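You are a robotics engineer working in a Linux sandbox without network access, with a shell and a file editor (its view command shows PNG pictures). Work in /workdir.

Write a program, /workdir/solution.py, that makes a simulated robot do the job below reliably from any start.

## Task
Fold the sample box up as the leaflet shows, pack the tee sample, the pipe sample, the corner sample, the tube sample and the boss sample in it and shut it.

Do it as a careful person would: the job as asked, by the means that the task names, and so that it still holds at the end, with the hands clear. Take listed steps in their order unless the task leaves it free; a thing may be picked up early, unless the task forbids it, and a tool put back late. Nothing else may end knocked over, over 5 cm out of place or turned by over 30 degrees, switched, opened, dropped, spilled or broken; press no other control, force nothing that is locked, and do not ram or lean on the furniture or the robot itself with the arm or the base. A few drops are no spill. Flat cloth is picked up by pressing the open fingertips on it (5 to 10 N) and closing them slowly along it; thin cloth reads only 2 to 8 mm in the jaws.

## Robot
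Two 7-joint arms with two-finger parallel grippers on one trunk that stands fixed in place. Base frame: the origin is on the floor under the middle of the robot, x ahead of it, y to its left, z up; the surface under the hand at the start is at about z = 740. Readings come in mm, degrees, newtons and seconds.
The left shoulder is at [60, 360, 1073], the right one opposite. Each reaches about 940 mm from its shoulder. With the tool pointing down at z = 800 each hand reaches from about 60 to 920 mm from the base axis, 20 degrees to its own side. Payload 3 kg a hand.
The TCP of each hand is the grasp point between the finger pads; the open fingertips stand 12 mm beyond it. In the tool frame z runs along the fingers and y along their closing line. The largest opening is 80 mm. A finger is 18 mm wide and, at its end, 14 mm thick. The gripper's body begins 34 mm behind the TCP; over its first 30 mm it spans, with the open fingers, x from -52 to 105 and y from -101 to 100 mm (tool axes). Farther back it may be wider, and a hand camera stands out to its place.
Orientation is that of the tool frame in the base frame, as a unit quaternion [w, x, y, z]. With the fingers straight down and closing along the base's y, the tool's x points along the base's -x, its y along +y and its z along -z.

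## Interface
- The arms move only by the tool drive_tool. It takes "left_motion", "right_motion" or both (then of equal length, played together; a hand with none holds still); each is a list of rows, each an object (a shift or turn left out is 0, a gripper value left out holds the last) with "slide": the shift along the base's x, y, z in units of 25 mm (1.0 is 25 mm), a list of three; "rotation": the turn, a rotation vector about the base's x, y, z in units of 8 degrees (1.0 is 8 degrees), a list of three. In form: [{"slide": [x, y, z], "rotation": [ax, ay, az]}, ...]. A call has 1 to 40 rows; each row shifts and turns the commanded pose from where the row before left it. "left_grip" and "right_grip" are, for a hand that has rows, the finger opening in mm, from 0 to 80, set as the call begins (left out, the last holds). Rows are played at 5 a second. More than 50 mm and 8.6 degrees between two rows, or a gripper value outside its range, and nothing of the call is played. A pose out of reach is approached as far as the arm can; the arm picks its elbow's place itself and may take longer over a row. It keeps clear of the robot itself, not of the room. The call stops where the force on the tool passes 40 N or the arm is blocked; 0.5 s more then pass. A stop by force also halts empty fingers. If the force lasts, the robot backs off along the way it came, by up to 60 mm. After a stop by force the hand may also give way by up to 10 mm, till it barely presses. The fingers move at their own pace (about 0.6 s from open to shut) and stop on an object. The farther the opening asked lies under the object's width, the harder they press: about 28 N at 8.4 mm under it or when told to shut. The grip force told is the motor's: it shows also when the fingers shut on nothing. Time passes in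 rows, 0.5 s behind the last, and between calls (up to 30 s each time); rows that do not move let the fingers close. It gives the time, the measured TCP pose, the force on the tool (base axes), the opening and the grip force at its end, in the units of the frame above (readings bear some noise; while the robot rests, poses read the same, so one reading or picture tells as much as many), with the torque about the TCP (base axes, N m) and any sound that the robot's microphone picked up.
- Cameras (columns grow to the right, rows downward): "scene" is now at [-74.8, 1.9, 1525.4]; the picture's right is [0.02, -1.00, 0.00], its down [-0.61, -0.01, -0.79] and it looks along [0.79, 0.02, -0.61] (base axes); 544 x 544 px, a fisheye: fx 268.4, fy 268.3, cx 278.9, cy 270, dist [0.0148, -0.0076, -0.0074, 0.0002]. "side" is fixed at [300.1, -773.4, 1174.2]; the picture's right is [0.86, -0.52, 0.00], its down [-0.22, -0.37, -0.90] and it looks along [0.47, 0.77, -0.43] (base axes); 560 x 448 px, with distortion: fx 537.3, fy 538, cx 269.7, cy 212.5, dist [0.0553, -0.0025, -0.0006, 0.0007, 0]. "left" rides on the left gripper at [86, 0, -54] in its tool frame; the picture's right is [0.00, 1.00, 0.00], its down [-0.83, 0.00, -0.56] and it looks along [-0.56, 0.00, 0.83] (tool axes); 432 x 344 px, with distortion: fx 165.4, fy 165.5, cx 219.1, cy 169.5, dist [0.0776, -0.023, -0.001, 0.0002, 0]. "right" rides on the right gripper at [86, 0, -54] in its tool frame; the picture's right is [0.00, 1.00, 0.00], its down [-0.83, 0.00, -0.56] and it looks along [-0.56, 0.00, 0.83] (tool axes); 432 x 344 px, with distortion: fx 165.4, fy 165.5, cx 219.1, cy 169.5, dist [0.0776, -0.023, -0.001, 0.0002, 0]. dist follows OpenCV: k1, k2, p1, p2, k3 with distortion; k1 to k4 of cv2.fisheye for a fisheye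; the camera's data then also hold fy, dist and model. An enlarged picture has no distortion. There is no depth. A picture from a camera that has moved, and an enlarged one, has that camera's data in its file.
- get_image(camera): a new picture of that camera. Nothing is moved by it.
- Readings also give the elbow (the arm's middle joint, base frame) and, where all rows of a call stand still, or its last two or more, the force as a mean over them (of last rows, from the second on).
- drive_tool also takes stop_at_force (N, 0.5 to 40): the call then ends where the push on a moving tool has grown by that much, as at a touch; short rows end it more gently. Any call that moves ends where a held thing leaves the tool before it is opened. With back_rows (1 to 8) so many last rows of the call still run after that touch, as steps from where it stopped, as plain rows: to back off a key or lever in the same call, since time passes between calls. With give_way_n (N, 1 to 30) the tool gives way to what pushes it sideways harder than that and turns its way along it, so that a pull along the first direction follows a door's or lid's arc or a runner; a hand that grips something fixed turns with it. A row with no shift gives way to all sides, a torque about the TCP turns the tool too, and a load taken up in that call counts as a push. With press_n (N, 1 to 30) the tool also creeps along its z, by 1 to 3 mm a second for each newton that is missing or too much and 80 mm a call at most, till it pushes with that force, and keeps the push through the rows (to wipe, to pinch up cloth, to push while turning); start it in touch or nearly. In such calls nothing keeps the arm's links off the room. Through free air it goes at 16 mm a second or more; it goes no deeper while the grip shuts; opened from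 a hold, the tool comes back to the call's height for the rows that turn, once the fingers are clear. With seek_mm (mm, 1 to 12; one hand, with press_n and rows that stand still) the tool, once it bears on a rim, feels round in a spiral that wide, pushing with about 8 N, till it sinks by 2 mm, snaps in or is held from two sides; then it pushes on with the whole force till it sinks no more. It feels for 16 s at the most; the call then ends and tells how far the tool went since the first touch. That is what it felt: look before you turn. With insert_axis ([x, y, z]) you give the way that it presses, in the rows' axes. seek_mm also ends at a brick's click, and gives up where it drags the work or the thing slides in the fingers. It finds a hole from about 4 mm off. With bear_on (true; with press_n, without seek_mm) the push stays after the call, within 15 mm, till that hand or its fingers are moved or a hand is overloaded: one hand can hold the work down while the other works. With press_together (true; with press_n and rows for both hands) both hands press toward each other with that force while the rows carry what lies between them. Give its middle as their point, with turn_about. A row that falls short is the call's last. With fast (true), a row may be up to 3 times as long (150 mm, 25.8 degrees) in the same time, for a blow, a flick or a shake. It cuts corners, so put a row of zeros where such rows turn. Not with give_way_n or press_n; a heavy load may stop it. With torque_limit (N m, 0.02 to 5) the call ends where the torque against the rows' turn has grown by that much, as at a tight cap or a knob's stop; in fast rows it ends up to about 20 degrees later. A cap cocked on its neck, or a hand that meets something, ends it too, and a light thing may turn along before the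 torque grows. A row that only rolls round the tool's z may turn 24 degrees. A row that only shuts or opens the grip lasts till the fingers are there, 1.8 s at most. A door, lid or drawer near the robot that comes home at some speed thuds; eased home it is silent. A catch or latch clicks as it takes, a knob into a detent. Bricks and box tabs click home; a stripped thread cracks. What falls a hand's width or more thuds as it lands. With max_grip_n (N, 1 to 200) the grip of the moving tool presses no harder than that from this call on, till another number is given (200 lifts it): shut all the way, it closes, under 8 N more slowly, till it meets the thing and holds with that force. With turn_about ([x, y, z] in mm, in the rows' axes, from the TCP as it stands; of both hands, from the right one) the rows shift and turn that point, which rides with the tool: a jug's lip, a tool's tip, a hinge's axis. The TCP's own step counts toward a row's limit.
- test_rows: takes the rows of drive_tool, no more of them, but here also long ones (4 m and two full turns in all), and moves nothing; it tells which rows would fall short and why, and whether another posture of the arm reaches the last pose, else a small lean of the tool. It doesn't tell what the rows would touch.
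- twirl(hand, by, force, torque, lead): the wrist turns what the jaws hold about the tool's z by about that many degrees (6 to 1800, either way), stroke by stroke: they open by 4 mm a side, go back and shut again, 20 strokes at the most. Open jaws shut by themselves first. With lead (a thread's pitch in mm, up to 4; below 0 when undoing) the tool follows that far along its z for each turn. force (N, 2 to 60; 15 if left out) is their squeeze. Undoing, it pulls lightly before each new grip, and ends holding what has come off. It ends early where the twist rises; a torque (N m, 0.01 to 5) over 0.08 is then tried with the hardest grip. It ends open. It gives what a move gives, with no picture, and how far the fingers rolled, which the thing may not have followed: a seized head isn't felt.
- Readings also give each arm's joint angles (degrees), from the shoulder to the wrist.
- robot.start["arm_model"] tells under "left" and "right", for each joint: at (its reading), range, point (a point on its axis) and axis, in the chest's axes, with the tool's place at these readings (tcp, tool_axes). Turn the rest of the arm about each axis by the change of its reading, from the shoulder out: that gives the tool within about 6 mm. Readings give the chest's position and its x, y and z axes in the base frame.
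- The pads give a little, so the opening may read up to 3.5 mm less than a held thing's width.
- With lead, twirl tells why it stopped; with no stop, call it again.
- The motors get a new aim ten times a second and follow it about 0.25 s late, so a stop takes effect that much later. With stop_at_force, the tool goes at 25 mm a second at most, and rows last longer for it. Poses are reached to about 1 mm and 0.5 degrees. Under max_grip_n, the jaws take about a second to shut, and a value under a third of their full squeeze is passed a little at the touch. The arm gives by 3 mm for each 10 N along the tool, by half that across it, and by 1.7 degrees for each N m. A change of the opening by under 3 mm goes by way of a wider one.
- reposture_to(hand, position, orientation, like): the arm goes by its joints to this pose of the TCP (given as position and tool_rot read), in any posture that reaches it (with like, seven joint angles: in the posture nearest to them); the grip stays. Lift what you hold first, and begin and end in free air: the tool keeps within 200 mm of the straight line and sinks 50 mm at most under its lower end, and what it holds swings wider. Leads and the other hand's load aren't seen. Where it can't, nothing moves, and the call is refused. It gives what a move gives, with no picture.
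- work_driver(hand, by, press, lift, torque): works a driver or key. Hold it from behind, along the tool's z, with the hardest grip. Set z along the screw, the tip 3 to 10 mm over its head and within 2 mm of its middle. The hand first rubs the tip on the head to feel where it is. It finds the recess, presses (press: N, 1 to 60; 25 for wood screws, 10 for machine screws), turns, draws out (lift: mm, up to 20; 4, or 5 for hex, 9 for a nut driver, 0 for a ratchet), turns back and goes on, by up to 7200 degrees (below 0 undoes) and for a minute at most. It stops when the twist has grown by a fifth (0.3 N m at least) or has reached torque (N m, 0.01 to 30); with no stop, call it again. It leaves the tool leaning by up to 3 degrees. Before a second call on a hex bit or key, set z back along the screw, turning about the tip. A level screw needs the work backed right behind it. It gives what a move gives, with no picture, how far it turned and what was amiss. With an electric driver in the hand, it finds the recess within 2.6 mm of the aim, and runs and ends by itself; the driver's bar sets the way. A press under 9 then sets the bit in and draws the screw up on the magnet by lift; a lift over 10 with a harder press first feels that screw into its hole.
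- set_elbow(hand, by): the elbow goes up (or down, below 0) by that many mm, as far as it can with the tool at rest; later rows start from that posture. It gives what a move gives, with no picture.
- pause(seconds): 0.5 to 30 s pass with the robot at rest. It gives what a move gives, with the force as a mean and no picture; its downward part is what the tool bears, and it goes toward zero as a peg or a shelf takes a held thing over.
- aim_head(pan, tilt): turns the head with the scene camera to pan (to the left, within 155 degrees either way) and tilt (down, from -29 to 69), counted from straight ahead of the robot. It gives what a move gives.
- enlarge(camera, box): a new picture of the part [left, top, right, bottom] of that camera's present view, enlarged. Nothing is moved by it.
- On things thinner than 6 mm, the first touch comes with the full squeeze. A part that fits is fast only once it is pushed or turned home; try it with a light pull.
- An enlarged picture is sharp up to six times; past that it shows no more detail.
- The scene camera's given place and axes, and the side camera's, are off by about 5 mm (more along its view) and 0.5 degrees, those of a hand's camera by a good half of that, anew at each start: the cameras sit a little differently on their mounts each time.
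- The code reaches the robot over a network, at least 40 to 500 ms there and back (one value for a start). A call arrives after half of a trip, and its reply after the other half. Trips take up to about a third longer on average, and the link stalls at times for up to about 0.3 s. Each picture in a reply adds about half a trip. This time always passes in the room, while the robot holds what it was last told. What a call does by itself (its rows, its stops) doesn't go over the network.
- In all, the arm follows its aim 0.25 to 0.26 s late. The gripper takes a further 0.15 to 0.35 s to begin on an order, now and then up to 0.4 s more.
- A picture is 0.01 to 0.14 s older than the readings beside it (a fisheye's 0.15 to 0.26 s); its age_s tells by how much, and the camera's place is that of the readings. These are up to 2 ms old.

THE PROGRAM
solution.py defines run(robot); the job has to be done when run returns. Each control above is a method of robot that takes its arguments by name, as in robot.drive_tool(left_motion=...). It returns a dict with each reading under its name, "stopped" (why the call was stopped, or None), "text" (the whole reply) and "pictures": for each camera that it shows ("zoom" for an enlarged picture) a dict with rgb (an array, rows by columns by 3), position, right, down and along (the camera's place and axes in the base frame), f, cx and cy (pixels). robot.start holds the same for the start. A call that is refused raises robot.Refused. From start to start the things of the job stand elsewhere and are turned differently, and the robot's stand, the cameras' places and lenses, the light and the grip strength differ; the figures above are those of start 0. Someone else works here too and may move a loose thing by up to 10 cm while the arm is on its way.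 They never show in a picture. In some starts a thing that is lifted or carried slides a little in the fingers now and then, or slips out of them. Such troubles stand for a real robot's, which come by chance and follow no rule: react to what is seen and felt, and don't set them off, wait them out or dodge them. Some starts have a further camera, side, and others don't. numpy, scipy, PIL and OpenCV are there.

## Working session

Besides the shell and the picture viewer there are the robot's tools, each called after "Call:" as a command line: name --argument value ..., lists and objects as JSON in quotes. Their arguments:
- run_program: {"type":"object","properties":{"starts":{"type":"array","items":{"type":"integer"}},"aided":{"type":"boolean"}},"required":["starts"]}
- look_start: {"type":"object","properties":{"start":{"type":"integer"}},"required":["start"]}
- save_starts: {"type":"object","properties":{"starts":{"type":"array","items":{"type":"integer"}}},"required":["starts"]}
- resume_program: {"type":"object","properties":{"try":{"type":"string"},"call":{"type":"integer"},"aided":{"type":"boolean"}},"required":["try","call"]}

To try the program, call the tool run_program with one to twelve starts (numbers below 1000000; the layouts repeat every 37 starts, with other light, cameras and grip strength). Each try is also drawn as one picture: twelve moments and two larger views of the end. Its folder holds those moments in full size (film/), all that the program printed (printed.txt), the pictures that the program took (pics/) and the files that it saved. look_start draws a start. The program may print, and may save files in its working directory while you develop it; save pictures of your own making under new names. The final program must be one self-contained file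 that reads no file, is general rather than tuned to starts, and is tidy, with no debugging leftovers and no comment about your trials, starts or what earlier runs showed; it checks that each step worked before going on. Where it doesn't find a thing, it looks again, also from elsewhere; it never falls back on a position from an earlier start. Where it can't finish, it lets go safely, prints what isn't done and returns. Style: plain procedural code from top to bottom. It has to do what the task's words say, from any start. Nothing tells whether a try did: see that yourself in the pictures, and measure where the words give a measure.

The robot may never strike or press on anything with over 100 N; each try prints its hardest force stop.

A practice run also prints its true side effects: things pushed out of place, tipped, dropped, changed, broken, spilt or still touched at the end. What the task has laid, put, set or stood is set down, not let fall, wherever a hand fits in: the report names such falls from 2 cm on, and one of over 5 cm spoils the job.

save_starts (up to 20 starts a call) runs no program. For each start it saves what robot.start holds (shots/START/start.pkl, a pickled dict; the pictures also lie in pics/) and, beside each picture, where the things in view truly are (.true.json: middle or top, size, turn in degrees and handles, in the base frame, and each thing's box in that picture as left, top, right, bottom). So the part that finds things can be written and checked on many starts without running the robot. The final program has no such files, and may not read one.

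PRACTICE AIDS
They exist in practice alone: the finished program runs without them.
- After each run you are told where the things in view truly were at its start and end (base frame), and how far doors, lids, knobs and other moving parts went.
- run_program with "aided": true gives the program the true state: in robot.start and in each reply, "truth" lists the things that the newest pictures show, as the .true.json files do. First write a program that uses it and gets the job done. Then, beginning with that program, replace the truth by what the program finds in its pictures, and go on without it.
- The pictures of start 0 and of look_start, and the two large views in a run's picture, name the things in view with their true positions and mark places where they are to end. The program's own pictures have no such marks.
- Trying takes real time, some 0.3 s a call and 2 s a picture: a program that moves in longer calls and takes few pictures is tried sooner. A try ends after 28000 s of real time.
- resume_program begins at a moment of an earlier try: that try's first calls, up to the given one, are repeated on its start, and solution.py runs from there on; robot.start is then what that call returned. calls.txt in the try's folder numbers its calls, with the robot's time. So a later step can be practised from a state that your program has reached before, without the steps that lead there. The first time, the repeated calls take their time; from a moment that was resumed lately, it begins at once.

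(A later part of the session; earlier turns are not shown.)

```bash
cd /workdir && sed -n 1,520p solution.py
```

```text
"""Fold the sample box up, pack the five samples in it and shut it.

Box frame: origin on the bench under the middle of the box's base, y toward the front wall, z up.
The box is worked with its y along the robot's y, so that its -x side is the near one.
A hand pose is [x, y, z of the fingertips, heading of the tool's x, lean toward x, lean toward y].
"""
from types import SimpleNamespace

import cv2
import numpy as np
from scipy.ndimage import binary_fill_holes, gaussian_filter1d, map_coordinates
from scipy.spatial.transform import Rotation

BENCH = 740.0
CARD = 3.0
SIDE = {'left': 1, 'right': -1}
SHOULDER = {hand: np.array([60.0, 360.0 * sign]) for hand, sign in SIDE.items()}
REACH, STRETCH = 765.0, 885.0  # from a shoulder, with the fingers straight down and leaning
FOLD_Y, PACK_Y = -110.0, 20.0  # where the box stands while it is folded, and while it is packed and shut
SIDE_UP, WING_UP, LID_DOWN = 80, 85, 8  # degrees at which these must come to rest
# kind: (opening for it, least and most that the jaws then read, the fingers' place in the box, the room they need)
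SAMPLES = {
    'tube': (52, 25, 34, (-32, -30), (32, 24)),
    'pipe': (62, 36, 45, (30, -30), (38, 22)),
    'boss': (40, 13, 21, (-5, 30), (21, 21)),
    'tee': (30, 2, 8, (-52, 30), (20, 23)),
    'corner': (30, 2, 8, (50, 30), (17, 23)),
}
S = SimpleNamespace()  # what is known of the robot and the scene


class Trouble(Exception):
    """A step did not go as planned."""


def sin(a):
    return np.sin(np.radians(a))


def cos(a):
    return np.cos(np.radians(a))


def turn(v, a):
    return np.array([cos(a) * v[0] - sin(a) * v[1], sin(a) * v[0] + cos(a) * v[1]])


def wrap(a, middle=0.0, period=360.0):
    return middle + (a - middle + period / 2) % period - period / 2


# ---------------------------------------------------------------- the blank

def both_halves(half):
    return half + [(-x, y) for x, y in half[::-1]]


# name: (the panel it hangs on, a point of its crease, the way it points when flat, its outline)
PANELS = {
    'base': (None, (0, 0), (0, 1), both_halves([(91.5, 81.5), (91.5, -81.5)])),
    'front': ('base', (0, 81.5), (0, 1), both_halves([(93, 81.5), (93, 132.6)])),
    'rim': ('front', (0, 132.6), (0, 1), both_halves([(89, 132.6), (89, 139.3)])),
    'inner': ('rim', (0, 139.3), (0, 1), both_halves([(89, 139.3), (86, 188.5), (67, 188.5), (66, 191.5),
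                                                      (35, 191.5), (34, 188.5)])),
    'back': ('base', (0, -81.5), (0, -1), both_halves([(91.5, -81.5), (91.5, -132.6)])),
    'lid': ('back', (0, -132.6), (0, -1), both_halves([(86.8, -132.6), (86.8, -285.6)])),
    'flap': ('lid', (0, -285.6), (0, -1), both_halves([(82, -285.6), (70, -328.5)])),
}
for sign, name in ((-1, 'near'), (1, 'far')):
    for part, parent, crease, way, outline in (
            ('side', 'base', (91.5, 0), (1, 0), [(91.5, -78.2), (143, -78.2), (143, 78.2), (91.5, 78.2)]),
            ('front ear', name + ' side', (0, 78.2), (0, 1),
             [(94.5, 78.2), (141, 78.2), (141, 117), (131, 138.5), (94.5, 138.5)]),
            ('back ear', name + ' side', (0, -78.2), (0, -1),
             [(94.5, -78.2), (141, -78.2), (141, -117), (131, -137), (94.5, -137)]),
            ('wing', 'lid', (86.8, 0), (1, 0), [(86.8, -139), (95, -140.5), (104, -146), (113, -156), (130, -186),
                                                (130, -263), (86.8, -278)])):
        PANELS[f'{name} {part}'] = (parent, (sign * crease[0], crease[1]), (sign * way[0], way[1]),
                                    [(sign * x, y) for x, y in outline])


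def edge_points(outline):
    corners = np.array(outline, float)
    runs = [np.linspace(a, b, int(np.linalg.norm(b - a) / 4) + 1, endpoint=False)
            for a, b in zip(corners, np.roll(corners, -1, axis=0))]
    ring = np.concatenate(runs)
    return np.array([np.column_stack([ring, np.full(len(ring), z)]) for z in (0, CARD)])


RINGS = {name: edge_points(panel[3]) for name, panel in PANELS.items()}


def shape(pose, folds):
    """For each panel, points round both of its faces, in the base frame."""
    frames = {None: (Rotation.from_euler('z', pose[2], degrees=True).as_matrix(), np.array([*pose[:2], BENCH]))}
    for name, (parent, crease, way, _) in PANELS.items():
        axes, origin = frames[parent]
        pivot = np.array([*crease, CARD / 2])
        fold = Rotation.from_rotvec(np.array([way[1], -way[0], 0]) * folds.get(name, 0), degrees=True).as_matrix()
        frames[name] = axes @ fold, origin + axes @ (pivot - fold @ pivot)
    return [RINGS[name] @ frames[name][0].T + frames[name][1] for name in PANELS]


# ---------------------------------------------------------------- seeing the box

def project(pic, points):
    """Where base-frame points lie in a picture."""
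    d = np.asarray(points, float) - pic['position']
    x, y, z = d @ pic['right'], d @ pic['down'], d @ pic['along']
    k = pic.get('dist', np.zeros(5))
    if pic.get('model') == 'fisheye':
        r = np.maximum(np.hypot(x, y), 1e-9)
        t = np.arctan2(r, z)
        gain = t * np.polyval([*k[3::-1], 1], t * t) / r
        u, v = x * gain, y * gain
    else:
        x, y = x / np.maximum(z, 5), y / np.maximum(z, 5)
        r2 = np.minimum(x * x + y * y, 3)
        gain = np.polyval([k[4], k[1], k[0], 1], r2)
        u = x * gain + 2 * k[2] * x * y + k[3] * (r2 + 2 * x * x)
        v = y * gain + 2 * k[3] * x * y + k[2] * (r2 + 2 * y * y)
    return np.stack([pic['f'] * u + pic['cx'], pic.get('fy', pic['f']) * v + pic['cy']], axis=-1)


def remounted(pic, error):
    """The picture with its camera shifted (mm) and turned (degrees) in the camera's own axes."""
    axes = np.column_stack([pic['right'], pic['down'], pic['along']])
    turned = axes @ Rotation.from_rotvec(error[3:], degrees=True).as_matrix()
    return dict(pic, position=pic['position'] + axes @ error[:3],
                right=turned[:, 0], down=turned[:, 1], along=turned[:, 2])


def sample_at(image, uv):
    return map_coordinates(image, [uv[..., 1], uv[..., 0]], order=1, cval=0)


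def with_colours(pic):
    """Adds 'warm' (red less blue), and 'card', 'bench' and 'other' as 0 or 1, to a picture."""
    r, g, b = cv2.GaussianBlur(pic['rgb'].astype(np.float32), (0, 0), 0.7).transpose(2, 0, 1)
    total = r + g + b + 10
    warmth, green, blue = (r - b) / total, (g - r) / total, (b - g) / total
    bench, limit = (green > 0.05) & (blue < 0.12), 0.09
    if bench.any():  # the bench tells the camera's colour cast
        limit = np.median(warmth[bench]) + 0.22
        bench = (green > np.median(green[bench]) - 0.042) & (blue < np.median(blue[bench]) + 0.055)
    card, bench = (warmth > limit).astype(np.float32), bench.astype(np.float32)
    return dict(pic, warm=r - b, card=card, bench=bench, other=(1 - card) * (1 - bench))


def fill(size, rings):
    """The outline of plates, each given as the picture points round its two faces."""
    mask = np.zeros(size, np.uint8)
    for ring in rings:
        cv2.fillConvexPoly(mask, cv2.convexHull(np.round(ring.reshape(-1, 2) * 8).astype(np.int32)), 1, shift=3)
    return mask.astype(np.float32)


def silhouette(pic, pose, folds):
    return fill(pic['card'].shape, [project(pic, ring) for ring in shape(pose, folds)])


def find_edges(pic, pose, folds, span):
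    """For the model's points on its silhouette: their numbers, normals and where the card ends near them."""
    rings = [project(pic, ring) for ring in shape(pose, folds)]
    mask = fill(pic['card'].shape, rings)
    uv = np.concatenate([ring.reshape(-1, 2) for ring in rings])
    along = np.concatenate([(np.roll(ring, -1, 1) - np.roll(ring, 1, 1)).reshape(-1, 2) for ring in rings])
    normal = along[:, ::-1] * [1, -1] / np.maximum(np.linalg.norm(along, axis=1), 1e-6)[:, None]
    normal *= np.sign(sample_at(mask, uv - 3 * normal) - sample_at(mask, uv + 3 * normal))[:, None]
    in_view = np.all((uv > 6) & (uv < np.array(mask.shape[::-1]) - 7), axis=1)
    outer = (sample_at(mask, uv + 1.6 * normal) < 0.3) & (sample_at(mask, uv + 4 * normal) < 0.1)
    which = np.flatnonzero(in_view & outer & (sample_at(mask, uv - 2.5 * normal) > 0.9))
    uv, normal = uv[which], normal[which]
    steps = np.arange(-span - 2, span + 2.1, 0.25)
    line = uv[:, None] + steps[:, None] * normal[:, None]
    drop = -gaussian_filter1d(sample_at(pic['warm'], line), 2, order=1, axis=1)[:, 8:-8]
    card = sample_at(pic['card'], line)
    drop *= (card[:, :-16] > 0.5) & (card[:, 16:] < 0.5)
    best = steps[8:-8][drop.argmax(axis=1)]
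    seen = drop.max(axis=1) > 1.5
    return which[seen], normal[seen], (uv + best[:, None] * normal)[seen], len(which)


def fit(pics, pose, folds, loose=(), calibrate=False):
    """Fits the box's pose, the loose folds and, if asked, the camera's mount to the card's edges.

    Gives the pose, the folds, the mount's error and the share of the silhouette that agrees.
    """
    def unpack(p):
        return p[:3], {**folds, **dict(zip(loose, p[9:]))}, p[3:9]

    def offsets(p, edges):
        pose, folds, error = unpack(p)
        points = np.concatenate([ring.reshape(-1, 3) for ring in shape(pose, folds)])
        return np.concatenate([((project(remounted(pic, error), points[which]) - at) * normal).sum(axis=1)
                               for pic, (which, normal, at, _) in zip(pics, edges)])

    start = np.array([*pose, *np.zeros(6), *[folds.get(name, 0) for name in loose]], float)
    doubt = np.array([30, 30, 10, *[3 * calibrate + 1e-4] * 3, *[0.3 * calibrate + 1e-4] * 3, *[3] * len(loose)])
    p = start.copy()
    for span in (14, 10, 7, 4, 3, 2, 2):
        pose, now, error = unpack(p)
        edges = [find_edges(remounted(pic, error), pose, now, span) for pic in pics]
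        miss = offsets(p, edges)
        slope = np.column_stack([(offsets(p + step, edges) - miss) / 0.01 for step in np.eye(len(p)) * 0.01])
        change = np.zeros(len(p))
        for _ in range(5):
            weight = 0.5 / (1 + ((miss + slope @ change) / (span / 3)) ** 2) ** 2
            change = -np.linalg.solve(slope.T * weight @ slope + np.diag(doubt ** -2),
                                      slope.T @ (weight * miss) + (p - start) / doubt ** 2)
        p += change
    return *unpack(p), np.sum(np.abs(offsets(p, edges)) < 1.2) / max(1, sum(edge[3] for edge in edges))


def mismatch(pics, pose, folds, doubt=0.5):
    """The share of the silhouette by which model and pictures differ; what may hide the card counts by doubt."""
    around = in_base(pose, [(x, y, 0) for x in np.linspace(-180, 180, 9) for y in np.linspace(-350, 220, 9)])
    wrong, area = 0, 1
    for pic in pics:
        mask = silhouette(pic, pose, folds)
        near = fill(mask.shape, [project(pic, around)])
        wrong += (mask * (pic['bench'] + doubt * pic['other']) + (1 - mask) * near * pic['card']).sum()
        area += mask.sum()
    return wrong / area


def in_base(pose, points):
    x, y, z = np.array(points, float).T
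    return np.column_stack([turn((x, y), pose[2]).T + pose[:2], z + BENCH])


def from_above(pic, image, xs, ys, height=0.0):
    """An image as seen on a level grid; rows run along x."""
    x, y = np.meshgrid(xs, ys, indexing='ij')
    uv = project(pic, np.stack([x, y, np.full_like(x, BENCH + height)], axis=-1)).astype(np.float32)
    return cv2.remap(image, uv[..., 0], uv[..., 1], cv2.INTER_LINEAR)


def search_box(pic, folds, guess, yaws):
    """The pose at which the box's silhouette best covers card in a picture of the whole bench, or None."""
    xs, ys = np.arange(0, 1300, 4.0), np.arange(-900, 700, 4.0)
    evidence = from_above(pic, pic['card'] - pic['bench'], xs, ys)
    best = (0.5, None)
    for yaw in yaws:
        rings = []
        for ring in shape([*guess, yaw], folds):
            ray = ring - pic['position']
            shadow = pic['position'] + ray * (BENCH - pic['position'][2]) / ray[..., 2:]
            rings.append((shadow[..., 1::-1] - guess[::-1]) / 4 + 90)
        mask = fill((181, 181), rings)
        score = cv2.matchTemplate(evidence, 2 * mask - cv2.dilate(mask, np.ones((11, 11))), cv2.TM_CCORR)
        i, j = np.unravel_index(score.argmax(), score.shape)
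        if score[i, j] / mask.sum() > best[0]:
            best = score[i, j] / mask.sum(), np.array([xs[i + 90], ys[j + 90], wrap(yaw)])
    return best[1]


def bench_edge(pic, xs, ys):
    """The x at which the bench begins, between the given y."""
    bench, card = (from_above(pic, pic[key], xs, ys) > 0.5 for key in ('bench', 'card'))
    begins = (np.cumsum(2 * bench - 1, axis=0) + 1e-3 * np.arange(len(xs))[:, None]).argmin(axis=0)
    plain = (begins > 2) & (begins < len(xs) - 8)
    plain &= ~np.array([card[max(0, k - 6):k + 3, j].any() for j, k in enumerate(begins)])
    return xs[begins[plain]] + (xs[1] - xs[0]) / 2



# ---------------------------------------------------------------- seeing the samples

def disc(pixels):
    return cv2.getStructuringElement(cv2.MORPH_ELLIPSE, (pixels, pixels))


def find_samples(pic, xs, ys, pose, folds):
    """The middles of sample-sized things outside the box, the plainest first, on a grid of 2 mm."""
    known = from_above(pic, np.maximum(pic['bench'], silhouette(pic, pose, folds)), xs, ys, 15)
    large = cv2.morphologyEx((known < 0.5).astype(np.uint8), cv2.MORPH_OPEN, disc(41))
    tray = [(x, y, z) for x in (-95, 95) for y in (-83, 83) for z in (0, 55 * (folds.get('front', 0) > 60))]
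    outside = 1 - fill(pic['card'].shape, [project(pic, in_base(pose, tray))])
    small = from_above(pic, pic['other'] * outside, xs, ys, 15) * (1 - cv2.dilate(large, disc(5)))
    score, found = cv2.GaussianBlur(small, (0, 0), 7) * (cv2.blur(known, (61, 61)) > 0.55), []
    while score.max() > 0.4:
        i, j = np.unravel_index(score.argmax(), score.shape)
        found.append(np.array([xs[i], ys[j]]))
        cv2.circle(score, (int(j), int(i)), 24, 0, -1)
    return found


def describe_sample(pic, point):
    """The kind, middle, heading of the long side and breadth of the sample seen straight down near a point.

    The corner's heading is such that its upright leg is on the left.
    """
    steps = np.arange(-60, 60, 0.5)
    r, g, b = from_above(pic, cv2.GaussianBlur(pic['rgb'].astype(np.float32), (0, 0), 1.2),
                         point[0] + steps, point[1] + steps, 5).transpose(2, 0, 1)
    total = r + g + b + 10
    green, card = (g - r) / total, from_above(pic, pic['card'], point[0] + steps, point[1] + steps, 5)
    card = cv2.dilate(cv2.morphologyEx(card, cv2.MORPH_OPEN, disc(35)), disc(9))
    mask = (green < 0.5 * np.median(green[green > 0.04] if (green > 0.04).any() else 0.1)) & (card < 0.5)
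    mask = cv2.morphologyEx(mask.astype(np.uint8), cv2.MORPH_OPEN, disc(5))
    hulls = [cv2.convexHull(c) for c in cv2.findContours(mask, cv2.RETR_EXTERNAL, cv2.CHAIN_APPROX_NONE)[0]]
    hulls = [hull for hull in hulls if 600 < cv2.contourArea(hull) / 4 < 7000]
    if not hulls:
        raise Trouble('no sample lies there')
    hull = min(hulls, key=lambda hull: np.linalg.norm(hull.mean(axis=0) - 120))
    centre, sides, angle = cv2.minAreaRect(hull[..., ::-1].copy())
    heading, breadth = angle + 90 * (sides[1] > sides[0]), min(sides) / 2
    inside = cv2.fillConvexPoly(np.zeros_like(mask), hull, 1) > 0
    if max(sides) / 2 > 63:  # samples that touch: the nearer end of their row is to be taken
        along, across = turn(np.argwhere(inside & (mask > 0)).T / 2 - 60, -heading)
        end = min(along.min() + 18, along.max() - 18, key=abs)
        across = across[np.abs(along - end) < 14]
        return 'unknown', point + turn((end, (across.min() + across.max()) / 2), heading), heading, np.ptp(across)
    r, g, b = (colour / np.median(colour[inside & (mask > 0)]) for colour in (r, g, b))
    stickers = {'tee': np.minimum(r, g) - b, 'corner': b - np.maximum(r, g), 'tube': g - np.maximum(r, b)}
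    stickers = {kind: np.argwhere(inside & (excess > 0.15 * np.maximum(g, 1))) for kind, excess in stickers.items()}
    kind = max(stickers, key=lambda kind: len(stickers[kind]))
    if max(sides) < 1.15 * min(sides):
        kind = 'pipe' if cv2.contourArea(hull) < 0.87 * sides[0] * sides[1] else 'boss'
    elif len(stickers[kind]) < 80:
        kind = 'unknown'
    elif kind == 'corner' and (stickers[kind].mean(axis=0) - centre) @ turn((0, 1), heading) > 0:
        heading += 180
    return kind, point + np.array(centre) / 2 - 60, heading, breadth

# ---------------------------------------------------------------- moving the hands

def tool_frame(pose):
    lean = Rotation.from_rotvec([-pose[5], pose[4], 0], degrees=True)
    axes = (lean * Rotation.from_euler('z', pose[3], degrees=True)).as_matrix() @ np.diag([1.0, -1, -1])
    return np.array(pose[:3]) - 12 * axes[:, 2], axes


def measured(hand):
    w, x, y, z = S.reply[hand + '_tool_rot']
    axes = Rotation.from_quat([x, y, z, w]).as_matrix()
    slant = np.hypot(*axes[:2, 2])
    lean = -axes[:2, 2] * np.degrees(np.arctan2(slant, -axes[2, 2])) / max(slant, 1e-9)
    ahead = Rotation.from_rotvec([lean[1], -lean[0], 0], degrees=True).apply(axes[:, 0])
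    heading = wrap(np.degrees(np.arctan2(ahead[1], ahead[0])), S.aim[hand][3])
    return np.array([*(S.reply[hand + '_position'] + 12 * axes[:, 2]), heading, *lean])


def force(hand):
    return np.array(S.reply[hand + '_force'], float)


def width(hand):
    return S.reply[hand + '_gripper_width']


def rows_through(poses):
    frames = [tool_frame(pose) for pose in poses]
    return [{'slide': ((b[0] - a[0]) / 25).tolist(),
             'rotation': (Rotation.from_matrix(b[1] @ a[1].T).as_rotvec(degrees=True) / 8).tolist()}
            for a, b in zip(frames, frames[1:])]


def move(paths, mm=40.0, deg=8.0, grips=None, hold=0, may_stop=False, **options):
    """Moves hands through their lists of poses, together, at mm and deg a row, and rests for hold rows."""
    for hand in paths:
        if np.linalg.norm(force(hand)) < 2.5 and np.linalg.norm((measured(hand) - S.aim[hand])[:3]) > 2:
            S.aim[hand] = measured(hand)
    tracks = {hand: [S.aim[hand]] for hand in paths}
    legs = max(len(path) for path in paths.values())
    for leg in range(legs):
        ways = {hand: path[min(leg, len(path) - 1)] - tracks[hand][-1] for hand, path in paths.items()}
        length = max(np.linalg.norm(way[:3]) + 0.21 * np.hypot(*way[4:]) for way in ways.values())
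        count = int(np.ceil(max(0.5, length / mm, *[np.linalg.norm(way[3:]) / deg for way in ways.values()]) - 1e-6))
        shares = [k / count for k in range(1, count)]
        if leg == legs - 1 and length / count > 10:
            shares += [1 - rest / count for rest in (0.45, 0.18, 0.05)]
        for hand, way in ways.items():
            tracks[hand] += [tracks[hand][-1] + way * share for share in shares + [1]]
    rows = {hand: rows_through(track + track[-1:] * hold) for hand, track in tracks.items()}
    for first in range(0, max(map(len, rows.values())), 40):
        S.reply = S.robot.drive_tool(**{hand + '_motion': rows[hand][first:first + 40] for hand in paths},
                                     **{hand + '_grip': float(grip) for hand, grip in (grips or {}).items()},
                                     **options)
        S.clicks += S.reply['text'].partition('heard:')[2].count('click')
        if S.reply['stopped']:
            break
    for hand in S.aim:
        off = np.linalg.norm((measured(hand) - S.aim[hand])[:3])
        if hand in paths:
            S.aim[hand] = measured(hand) if S.reply['stopped'] or 'press_n' in options else tracks[hand][-1]
        elif S.reply['stopped'] and np.linalg.norm(force(hand)) < 10 and off > 5:
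            S.aim[hand] = measured(hand)
    if S.reply['stopped'] and not may_stop:
        raise Trouble(S.reply['stopped'])
    for hand in paths:
        off = np.linalg.norm((measured(hand) - S.aim[hand])[:3])
        if 'out of reach' in S.reply['text'] and off > 8 + np.linalg.norm(force(hand)):
            S.aim[hand] = measured(hand)
            raise Trouble(f'the {hand} hand fell short')


def go(hand, *path, grip=None, **options):
    move({hand: path}, grips=None if grip is None else {hand: grip}, **options)


def at(x, y, z, heading, lean_x=0.0, lean_y=0.0):
    """A hand pose given in the box's frame."""
    yaw = S.frame[2]
    return np.array([*(S.frame[:2] + turn((x, y), yaw)), BENCH + z, heading + yaw, *turn((lean_x, lean_y), yaw)])


def above(pose, z):
    return np.array([*pose[:2], BENCH + z, *pose[3:]])


def rise(hand, z=100.0, **options):
    go(hand, above(S.aim[hand], max(z, S.aim[hand][2] - BENCH)), **options)


def way_to(hand, pose, z):
    """A path to a pose at a height that clears the box and the samples, bowed round the arm's own shoulder."""
    start, end = (above(place, max(z, place[2] - BENCH)) for place in (S.aim[hand], pose))
    middle = (start + end) / 2
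    first, half, last = (np.linalg.norm(place[:2] - SHOULDER[hand]) for place in (start, middle, end))
    wanted = min(480, (first + last) / 2)
    middle[:2] += (middle[:2] - SHOULDER[hand]) * (wanted / half - 1)
    needed = (start[2] > S.aim[hand][2] + 5, half < wanted - 25, end[2] > pose[2] + 5, True)
    return [place for place, need in zip((start, middle, end, pose), needed) if need]


def travel(hand, pose, z=100.0, **options):
    go(hand, *way_to(hand, pose, z), **options)


def untwist(hand):
    """Brings the elbow back over the line from shoulder to hand, where it has wandered off."""
    joints = S.reply[hand + '_joint angles']
    if abs(joints[2]) > 35:
        sign = -SIDE[hand]
        way = np.degrees(np.arctan2(*(S.aim[hand][:2] - SHOULDER[hand])[::-1]))
        like = [sign * way, joints[1], 0, joints[3], 0, joints[5], sign * (way + 180 - S.aim[hand][3])]
        S.reply = S.robot.reposture_to(hand=hand, position=list(S.reply[hand + '_position']),
                                       orientation=list(S.reply[hand + '_tool_rot']), like=list(map(float, like)))


def park(hand, y=None):
    """Takes a hand out of the way, to its own side of the box."""
    y = S.box[1] + 330 * SIDE[hand] if y is None else y
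    pose = np.array([590, np.clip(y, -560, 560), BENCH + 150, 180 - 90 * SIDE[hand], 0, 0])
    if np.abs(pose - S.aim[hand]).max() > 25:
        travel(hand, pose, 78)
    untwist(hand)


def pinch(hand, pose, least, most):
    """Shuts the jaws at a pose and checks that they hold something of the right thickness."""
    go(hand, pose, grip=0, hold=4)
    if width(hand) > most:
        go(hand, pose, hold=3)
    if not least < width(hand) < most:
        raise Trouble(f'the {hand} jaws read {width(hand)} mm')


def release(hand, opening):
    go(hand, S.aim[hand], grip=opening, hold=3)


def hover(hand, x, y, heading, lean_x, lean_y):
    """Brings the shut fingertips to just over the flat card."""
    along, across = turn((lean_x, lean_y), -heading)
    pose = at(x, y, 6.3 + 7 * abs(sin(along)) + 12 * abs(sin(across)), heading, lean_x, lean_y)
    travel(hand, above(pose, 90), grip=0)
    go(hand, pose, hold=1)


def bear(hand, newtons):
    """Presses the card down from hover(); the push stays till the hand moves."""
    go(hand, S.aim[hand] - [0, 0, 5, 0, 0, 0], mm=1, hold=2, may_stop=True)
    for _ in range(6):
        missing = newtons - force(hand)[2]
        if missing < 3:
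            return
        go(hand, S.aim[hand] - [0, 0, missing / 2.9, 0, 0, 0], mm=1.5, hold=2, may_stop=True)
    raise Trouble(f'the {hand} hand finds nothing to hold down')


def let_go():
    """Sets down what is carried, opens what pinches and lifts both hands clear."""
    if S.carried is not None and width(S.carrier) > 2:
        try:
            travel(S.carrier, above(S.carried, 30), 76, mm=20)
            go(S.carrier, S.carried, mm=3, stop_at_force=6, may_stop=True)
        except (Trouble, S.robot.Refused):
            pass
    S.carried = None
    for hand in sorted(S.aim, key=lambda hand: (1.2 < width(hand) < 6, -S.aim[hand][2])):  # the tray's holder last
        try:
            if 1.2 < width(hand) < 60:
                go(hand, measured(hand), grip=width(hand) + 20, hold=3, may_stop=True, max_grip_n=200)
            rise(hand, 80, mm=15, may_stop=True)
        except (Trouble, S.robot.Refused):
            pass


# ---------------------------------------------------------------- looking

def picture(camera):
    return with_colours(remounted(S.robot.get_image(camera=camera)['pictures'][camera], S.mount[camera]))


def close_up(camera, whole, points):
    """An enlarged picture of the part of a camera's view that holds these points."""
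    uv = np.clip(project(whole, points), 0, whole['rgb'].shape[1::-1])
    reply = S.robot.enlarge(camera=camera, box=[int(v) for v in (*uv.min(axis=0), *uv.max(axis=0))])
    return with_colours(remounted(reply['pictures']['zoom'], S.mount[camera]))


def overview():
    """The bench as the head sees it, with the hands out of the way."""
    side = np.array([390, 550, BENCH + 260, 90, 0, 0.0])
    move({'left': way_to('left', side, 78), 'right': way_to('right', side * [1, -1, 1, 3, 1, 1], 78)})
    for hand in S.aim:
        untwist(hand)
```

```bash
cd /workdir && sed -n 520,900p solution.py
```

```text
        untwist(hand)
    return picture('scene')


def look_from(point, heading=270.0, height=165.0):
    travel('right', np.array([*point, BENCH + height, heading, 0, 0]), hold=1)
    return picture('right')


def search(scene, yaws):
    """Searches the bench for the box in the head's picture and, failing that, from the raised right hand."""
    pose = search_box(scene, S.folds, S.box[:2], yaws)
    if pose is None:
        pose = search_box(look_from((520, -150), 180, 300), S.folds, S.box[:2], yaws)
    if pose is None:
        raise Trouble('the box is not to be seen')
    return pose


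def survey():
    """Finds the blank and the bench's edge, and where the right hand's camera sits on its mount."""
    scene = overview()
    seen_from_head = pose = fit([scene], search(scene, np.arange(0, 360, 4)), S.folds)[0]
    edges = bench_edge(scene, np.arange(200, 700, 4.0), np.arange(-450, 250, 10.0))
    if len(edges) < 10:
        raise Trouble('the edge of the bench is not to be seen')
    S.edge = np.median(edges)
    middle = pose[:2] + turn((0, -65), pose[2])
    pics = [look_from(middle + turn((aside, 0), heading), heading, height)
            for heading, aside, height in ((270, 90, 165), (270, -70, 165), (190, 20, 130), (125, 40, 165))]
    pose, _, error, share = fit(pics, pose, S.folds, calibrate=True)
    if share < 0.5:
        raise Trouble('the blank is not seen well')
    S.mount['right'] = S.mount['right'] + error
    head_error = np.array([*(seen_from_head - pose)[:2], 0])
    S.mount['scene'][:3] -= [head_error @ scene[axis] for axis in ('right', 'down', 'along')]
    S.box = S.frame = pose
    pic = look_from((S.edge + 70, pose[1] - 30))
    edges = bench_edge(pic, S.edge + np.arange(-40, 40, 1.0), pose[1] + np.arange(-170, 330, 4.0))
    S.edge = np.median(edges) if len(edges) > 10 else S.edge - head_error[0] + 12
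    S.surveyed = True


def locate(*loose):
    """Measures the box's pose and the loose folds from several places with the right hand's camera."""
    places = (-210, 0, 140) if 'far front ear' in loose else (-210, 0)  # the front ears show best from close by
    for attempt in range(3):
        behind = turn((0, -101), wrap(S.box[2], 0, 180)) + [0, 86]  # puts the camera over the box's middle line
        points = [S.box[:2] + turn((0, y), S.box[2]) + behind for y in places]
        points = sorted(np.clip(points, [400, -520], [760, 300]), key=lambda point: point[1])
        if S.aim['left'][1] < points[-1][1] + 275:
            if S.aim['right'][1] > S.aim['left'][1] - 260:
                park('right', min(S.box[1], S.aim['left'][1]) - 330)
            park('left', points[-1][1] + 345)
        pics = [look_from(point, height=165 + 25 * attempt) for point in points]
        pose, folds = S.box, dict(S.folds)
        for _ in range(2):
            for name in loose:
                angles = (-10, 0, 20, 40, 90) if name.endswith('ear') else range(0, 111, 10)
                folds[name] = min(angles, key=lambda angle: mismatch(pics, pose, {**folds, name: angle}))
            springy = [name for name in folds
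                       if name == 'back' or folds[name] and name.endswith(('side', 'wing', 'flap'))]
            pose, folds, _, share = fit(pics, pose, folds, springy)
        if share > 0.5 and mismatch(pics, pose, folds, 0) < 0.04:
            S.box, S.frame, S.folds = pose, pose, folds
            return pics[1]
        S.box = search(overview(), S.box[2] + np.arange(-120, 121, 4))
    raise Trouble('the box does not look as it should')

# ---------------------------------------------------------------- folding

def pushing(angle, length, depth, lean, half=9.0, lead=1.5):
    """Where fingertips stand (outward and up from a crease) to hold a panel at an angle.

    They lean outward, reach depth past the panel's edge and are 2 * half thick; lead is their give.
    """
    along, behind = np.array([cos(angle), sin(angle)]), np.array([sin(angle), -cos(angle)])
    shaft, face = np.array([sin(lean), cos(lean)]), np.array([-cos(lean), sin(lean)])
    if angle + lean < 90:
        return length * along + 1.5 * behind - depth * shaft - (half - lead) * face
    corner = (length - depth + np.interp(angle + lean, [165, 195], [0, 14])) * along + (1.5 - lead) * behind
    return corner - half * face + behind * max(0, 2 * half * (behind @ face))


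def fold_over(hand, crease, way, length, heading, last, aside=0.0, holder=None, dwell=25, slide=0.0):
    """Folds a panel that points the given way to its last angle, far enough for the card's spring.

    With a holder still to press, the panel hangs over the bench's edge; else it is lifted a little already.
    Fingers that slide toward the crease at the end press the card down rather than drag it along.
    """
    out, across = turn((1, 0), way), turn((0, 1), way)
    first, depth = (0, 22) if holder else (20, 7)

    def pose(u, z, lean):
        return at(*(crease + u * out), 1.5 + z, heading, *(lean * out + aside * across))

    def holding(angle, lead=1.5, back=0.0):
        lean = np.interp(angle, [70, 140], [18, 32])
        reach = np.interp(angle, ([0, 30] if holder else [30, 60]) + [125, 150], [depth, 11, 11, 11 + slide])
        u, z = pushing(angle, length, reach, lean, lead=lead)
        return pose(u + back, z, lean)

    go(hand, above(holding(first, 0, 10), 45), holding(first, 0, 10), grip=0, hold=1)
    if holder:
        bear(holder, 26)
    go(hand, holding(first, 0), *[holding(angle) for angle in range(first + 4, 91, 5)], mm=8)
    go(hand, *[holding(angle) for angle in [*range(95, last, 5), last]], mm=14, hold=dwell)
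    go(hand, *[holding(angle, 0) for angle in range(last, 89, -10)], holding(80, 0, 10), pose(40, 80, 12), mm=15)


def lift_edge(name, crease, way, length, heading, aside, last):
    """Lifts a panel off the bench with the back of the right fingers, while the left hand holds the card."""
    out, across = turn((1, 0), way), turn((0, 1), way)
    low = 7 * abs(sin(aside))

    def pose(u, z):
        return at(*(crease + (u + 12.5) * out), z + low, heading, *(aside * across))

    if S.folds[name] > 25:
        bear('left', 26)
        return
    go('right', pose(length + 7, 100), pose(length + 4, 3.5), grip=0, hold=1)
    for _ in range(3):
        go('right', pose(length + 4, 3.5), hold=8, press_n=4, may_stop=True)
        if not S.reply['stopped']:
            break
    z = measured('right')[2] - BENCH - low
    S.aim['right'] = pose(length + 4, z)
    bear('left', 26)
    go('right', pose(length - 4, z), mm=1, hold=1, press_n=4)
    S.aim['right'] = pose(length - 4, -2)
    bite = 4 + np.clip((10 - turn(force('right'), -S.frame[2]) @ out) / 2.2, 0, 4)
    arc = [pose(length * cos(a) + 1.5 * sin(a) - np.interp(a, [16, 44], [bite, 3]), length * sin(a) - 1)
           for a in (6, 13, 20, 26, 32, 38, 44, 50, 55) if a <= last]
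    go('right', pose(length - bite, -2), pose(length - bite, -2), *arc, mm=10)
    go('right', pose(length + 6, 45), pose(length + 8, 70), hold=1)
    S.aim['right'] = measured('right')


def drag_to_edge():
    """Draws the flat blank toward the robot till its near side hangs over the bench's edge."""
    for _ in range(6):
        yaw = wrap(S.box[2], 0, 180)
        dx = S.edge + 111 * cos(yaw) - 14 * abs(sin(yaw)) - S.box[0]
        if dx > -7:
            return
        dy = np.clip(-200 - S.box[1], 0, -dx)
        hover('right', 0, -10, 180 - S.box[2], 0, 0)
        bear('right', 12)
        start = S.aim['right']
        go('right', start + [1.08 * dx, 1.08 * dy, 0, 0, 0, 0], mm=4, press_n=12, may_stop=True)
        S.box = S.box + [*(S.aim['right'] - start)[:2] * 0.9, 0]
        rise('right', 60)
        locate()
    raise Trouble('the blank does not slide')


def carry_box(hand, grasp, goal, lift):
    start, path = S.box, []
    for share in np.linspace(0, 1, 12)[1:]:
        S.frame = start + (goal - start) * share
        path.append(at(*grasp) + [0, 0, lift * (share < 1), 0, 0, 0])
    try:
        go(hand, *path, mm=15, deg=4, hold=2)
    finally:
        yaw = measured(hand)[3] - grasp[3]
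        S.box = S.frame = np.array([*(measured(hand)[:2] - turn(grasp[:2], yaw)), wrap(yaw)])
    release(hand, 30)
    rise(hand)


def settle(y):
    """Puts the box square to the bench's edge, at this y, holding it by a standing wall."""
    for _ in range(5):
        swing = wrap(-S.box[2], 60)
        goal = np.array([S.edge + 100, y, S.box[2] + swing])
        if np.all(np.abs(goal - S.box) < [7, 15, 3]):
            return
        if abs(swing) > 115:
            goal = np.array([np.clip(500, S.edge + 110, S.edge + 145), y, S.box[2] + swing / 2])
        if S.folds.get('inner', 0) > 80 and np.hypot(*(at(0, 78, 0, 0)[:2] - SHOULDER['left'])) < 750:
            park('right')
            grasp = (0, 78.5, 22, 180)
            travel('left', at(*grasp), grip=30)
            pinch('left', at(*grasp), 6, 13)
            carry_box('left', grasp, goal, 1)
        else:
            sign = -1 if S.folds.get('near side', 0) > 60 else 1
            midway = (S.box[2] + goal[2]) / 2
            grasp = (sign * 93.5, -55, 32, wrap(90 + midway, 245, 180) - midway)
            travel('right', at(*grasp), grip=50, mm=30)
            pinch('right', at(*grasp), 1.2, 5)
            carry_box('right', grasp, goal, 8 if abs(swing) > 60 else 1)
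        locate()
    raise Trouble('the box does not come to its place')


def hook_side():
    """Folds up the side that hangs over the bench's edge."""
    S.frame = np.array([*S.box[:2], wrap(S.box[2], 0, 180)])
    hover('right', 38, -25, min(360, 380 - S.frame[2]), 9, -12)
    travel('left', at(-160, 120, 120, 180, -12, 8))
    fold_over('left', np.array([-91.5, 5]), 180, 51.5, 180, 154, -8, holder='right', slide=14)


def first_side():
    drag_to_edge()
    hook_side()


def second_side():
    settle(FOLD_Y)
    if S.folds['near side'] < SIDE_UP:
        hook_side()
        return
    travel('right', at(170, -60, 120, 270))
    hover('left', -38, 30, 180, -9, 12)
    lift_edge('far side', np.array([91.5, 10]), 0, 51.5, 270, -14, 55)
    fold_over('right', np.array([91.5, -5]), 0, 51.5, 180, 151, -8, slide=14)


def twist_ear(hand, name):
    """Pinches an ear and turns it in, past square, so that it springs back to square."""
    side, end = (1 if 'far' in name else -1), (1 if 'front' in name else -1)

    def pose(angle):
        way = 90 * end + side * end * angle
        return at(*(np.array([92 * side, 78.2 * end]) + turn((49, 0), way)), 34,
                  way if end > 0 else way + 270 + 90 * side)

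    first = max(0, int(S.folds.get(name, 0)))
    travel(hand, pose(first), grip=50, mm=30)
    pinch(hand, pose(first), 1.2, 5)
    go(hand, *[pose(angle) for angle in [*range(first + 5, 155, 5), 155]], hold=25)
    if width(hand) < 1.2:
        raise Trouble('the ear slipped')
    go(hand, *[pose(angle) for angle in [*range(145, 92, -10), 92]])
    release(hand, 30)
    S.folds[name] = 90
    rise(hand)


def ears(end):
    settle(FOLD_Y)
    worker, holder = ('right', 'left') if end == 'back' else ('left', 'right')
    if end == 'back':
        hover(holder, 0, 170, 90, 0, 8)
    else:
        hover(holder, 0, -180, 270, 0, -15)
    bear(holder, 20)
    for name in (f'far {end} ear', f'near {end} ear'):
        if S.folds.get(name, 0) < 60:
            twist_ear(worker, name)
    rise(holder, 120)


def tipping(tilt, down=0.0):
    """Where the right hand holds the far side with the tray tipped back about its back crease."""
    y, z = turn((30, 33), tilt)
    return at(92, y - 81.5, z - down, 270, 0, -24 - tilt)


def raise_front():
    """The right hand tips the tray, so that a left finger gets under the front wall's end and raises it."""
    def raising(angle, tilt=0.0, lead=1.5, x=50.0):
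        y, z = turn((163, 1.5), tilt)
        u, up = pushing(angle, 110, 14, 20, 12.5, lead)
        return at(x, y - 81.5 + u, z + up, 180, 0, 20)

    go('right', tipping(10), mm=4, deg=2, hold=1)
    travel('left', raising(10, 10, -18), grip=0, hold=1)
    go('left', *[raising(angle, 10, 3) for angle in (10, 13, 16, 20, 25, 30)], mm=5)
    tilts = (8, 6, 4, 2, 0, 0)
    move({'left': [raising(45 - 1.5 * tilt, tilt, 3) for tilt in tilts],
          'right': [tipping(tilt) for tilt in tilts[:-1]] + [tipping(0, 4)]}, mm=8)
    go('left', *[raising(a, x=np.interp(a, [50, 80], [50, 0])) for a in range(50, 91, 5)], mm=10, hold=15)
    S.folds['front'] = 50
    go('left', *[raising(angle, 0, 0, 0) for angle in range(80, 44, -10)], raising(45, 0, -15, 0), mm=15, hold=1)


def folding_down(angle, half):
    """Where the open left hand has the inner wall folded down by an angle; half is half its opening."""
    r = np.interp(angle, [0, 25, 60], [20, 23, 43])
    return at(-8, 75 - r * cos(angle) - 1.5 * sin(angle) + half, 53.5 - r * sin(angle), 180)


def roll_over(half=26.0):
    """One finger of the open left hand takes the inner wall over; the other comes to stand outside the front."""
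    def standing(angle, lead=1.5):
        u, z = pushing(angle, 107, 12, 8, 12.5 + half, lead)
        return at(-8, 81.5 + u, 1.5 + z, 180, 0, 8)

    def levelling(angle):
        lean, rim = np.interp(angle, [130, 180], [8, 0]), (angle + 90) / 2
        u, z = pushing(angle, 49.2, np.interp(angle, [100, 140], [12, 23]), lean, 6.25)
        return at(-8, 81.5 + 6.7 * cos(rim) + u + (half + 6.25) * cos(lean),
                  52.6 + 6.7 * sin(rim) + z - (half + 6.25) * sin(lean), 180, 0, lean)

    go('left', standing(45, -15) + [0, 10, 0, 0, 0, 0], mm=15)
    go('left', standing(45, -15), grip=2 * half, hold=3)
    go('left', *[standing(angle) for angle in range(45, 91, 5)], mm=12)
    go('left', *[levelling(angle) for angle in range(95, 176, 5)], mm=10)
    S.folds.update(rim=38, inner=70)
    go('left', *[folding_down(angle, half) for angle in range(5, 61, 5)], mm=5, hold=1)


def roll_again(half=16.5):
    """Takes a rolled wall that has sprung open between the fingers again."""
    y, z = turn((-half, 0), -40) + [81, 34]
    travel('left', at(-8, y + 46, z, 180, 0, 40), grip=2 * half, mm=20)
    go('left', at(-8, y, z, 180, 0, 40), *[folding_down(angle, half) for angle in (45, 52, 60)], mm=5, deg=4, hold=1)


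def seat_tabs():
    """Squeezes the rolled wall flat and presses it down with the palm till the tabs click into their slots."""
    S.clicks = 0
    for _ in range(6):
        go('left', at(-8, 78, 19, 180), at(-8, 78, 24, 180), grip=0, mm=1.5, hold=2, may_stop=True, max_grip_n=200)
        for z in (3, -4):
            if width('left') < 12 and S.clicks < 2:
                go('left', at(-8, 78, z, 180), mm=2, hold=3, may_stop=True, max_grip_n=10)
        squeezed = width('left')
        go('left', at(-8, 78, 16, 180), grip=squeezed + 14, mm=4, hold=3, max_grip_n=200)
        if squeezed < 12 and S.clicks:
            S.folds.update(front=90, rim=79, inner=100)
            return
    raise Trouble('the tabs did not click in')


def front_wall():
    """Raises the front wall and rolls its inner part over the ears, with the right hand holding the tray."""
    settle(FOLD_Y)
    travel('right', tipping(0) + [3, 0, 0, 0, 0, 0], grip=50, mm=30)
    pinch('right', tipping(0), 1.2, 5)
    if 'inner' in S.folds:
        go('right', tipping(0, 4), mm=2)
        roll_again()
    else:
        raise_front()
        roll_over()
    seat_tabs()
    rise('left')
    release('right', 30)
    go('right', at(92, -70, 100, 270, 0, -24))


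def holding_front(tilt=0.0):
    """Where the left hand holds the front wall with the tray tipped forward about it."""
    y, z = turn((-4.5, 22), -tilt)
    return at(0, 83 + y, z, 180, 0, tilt)


def hold_front():
    travel('left', holding_front(), grip=30)
    pinch('left', holding_front(), 6, 13)


def raise_back():
    """The left hand tips the tray, so that a right finger gets under the flap's end and raises the back wall."""
    def raising(angle, tilt=0.0, lead=1.5):
        y, z = turn((-164.5, 1.5), -tilt)
        u, up = pushing(angle, 246, np.interp(angle, [20, 60], [26, 16]), 32, lead=lead)
        return at(0, 83 + y - u, z + up, 270, 0, -32)

    go('left', *[holding_front(tilt) for tilt in (5, 10, 15)], mm=4, deg=2.5, hold=2)
    go('right', raising(11, 15, -20), hold=1)
    go('right', raising(11, 15, 0), raising(15, 15), raising(20, 15), mm=8, hold=1)
    tilts = (12, 9, 6, 3, 0)
    move({'left': [holding_front(tilt) for tilt in tilts],
          'right': [raising(40 - tilt * 4 / 3, tilt) for tilt in tilts]}, mm=12, hold=1)
    go('right', *[raising(angle) for angle in range(43, 104, 5)], mm=22, hold=8)
    pics, upright = [picture('right')], {**S.folds, 'back': 90, 'lid': 14}
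    S.back_raised = mismatch(pics, S.box, upright) < mismatch(pics, S.box, S.folds)
    go('right', *[raising(angle, 0, 0) for angle in range(95, 29, -5)], raising(30, 0, -25), mm=22, hold=1)


def back_wall():
    """Folds the back wall up. It springs back, and the lid is laid on the bench for its wings to be folded."""
    settle(PACK_Y)
    travel('right', at(0, -380, 130, 270, 0, -32), 165, grip=0)
    hold_front()
```

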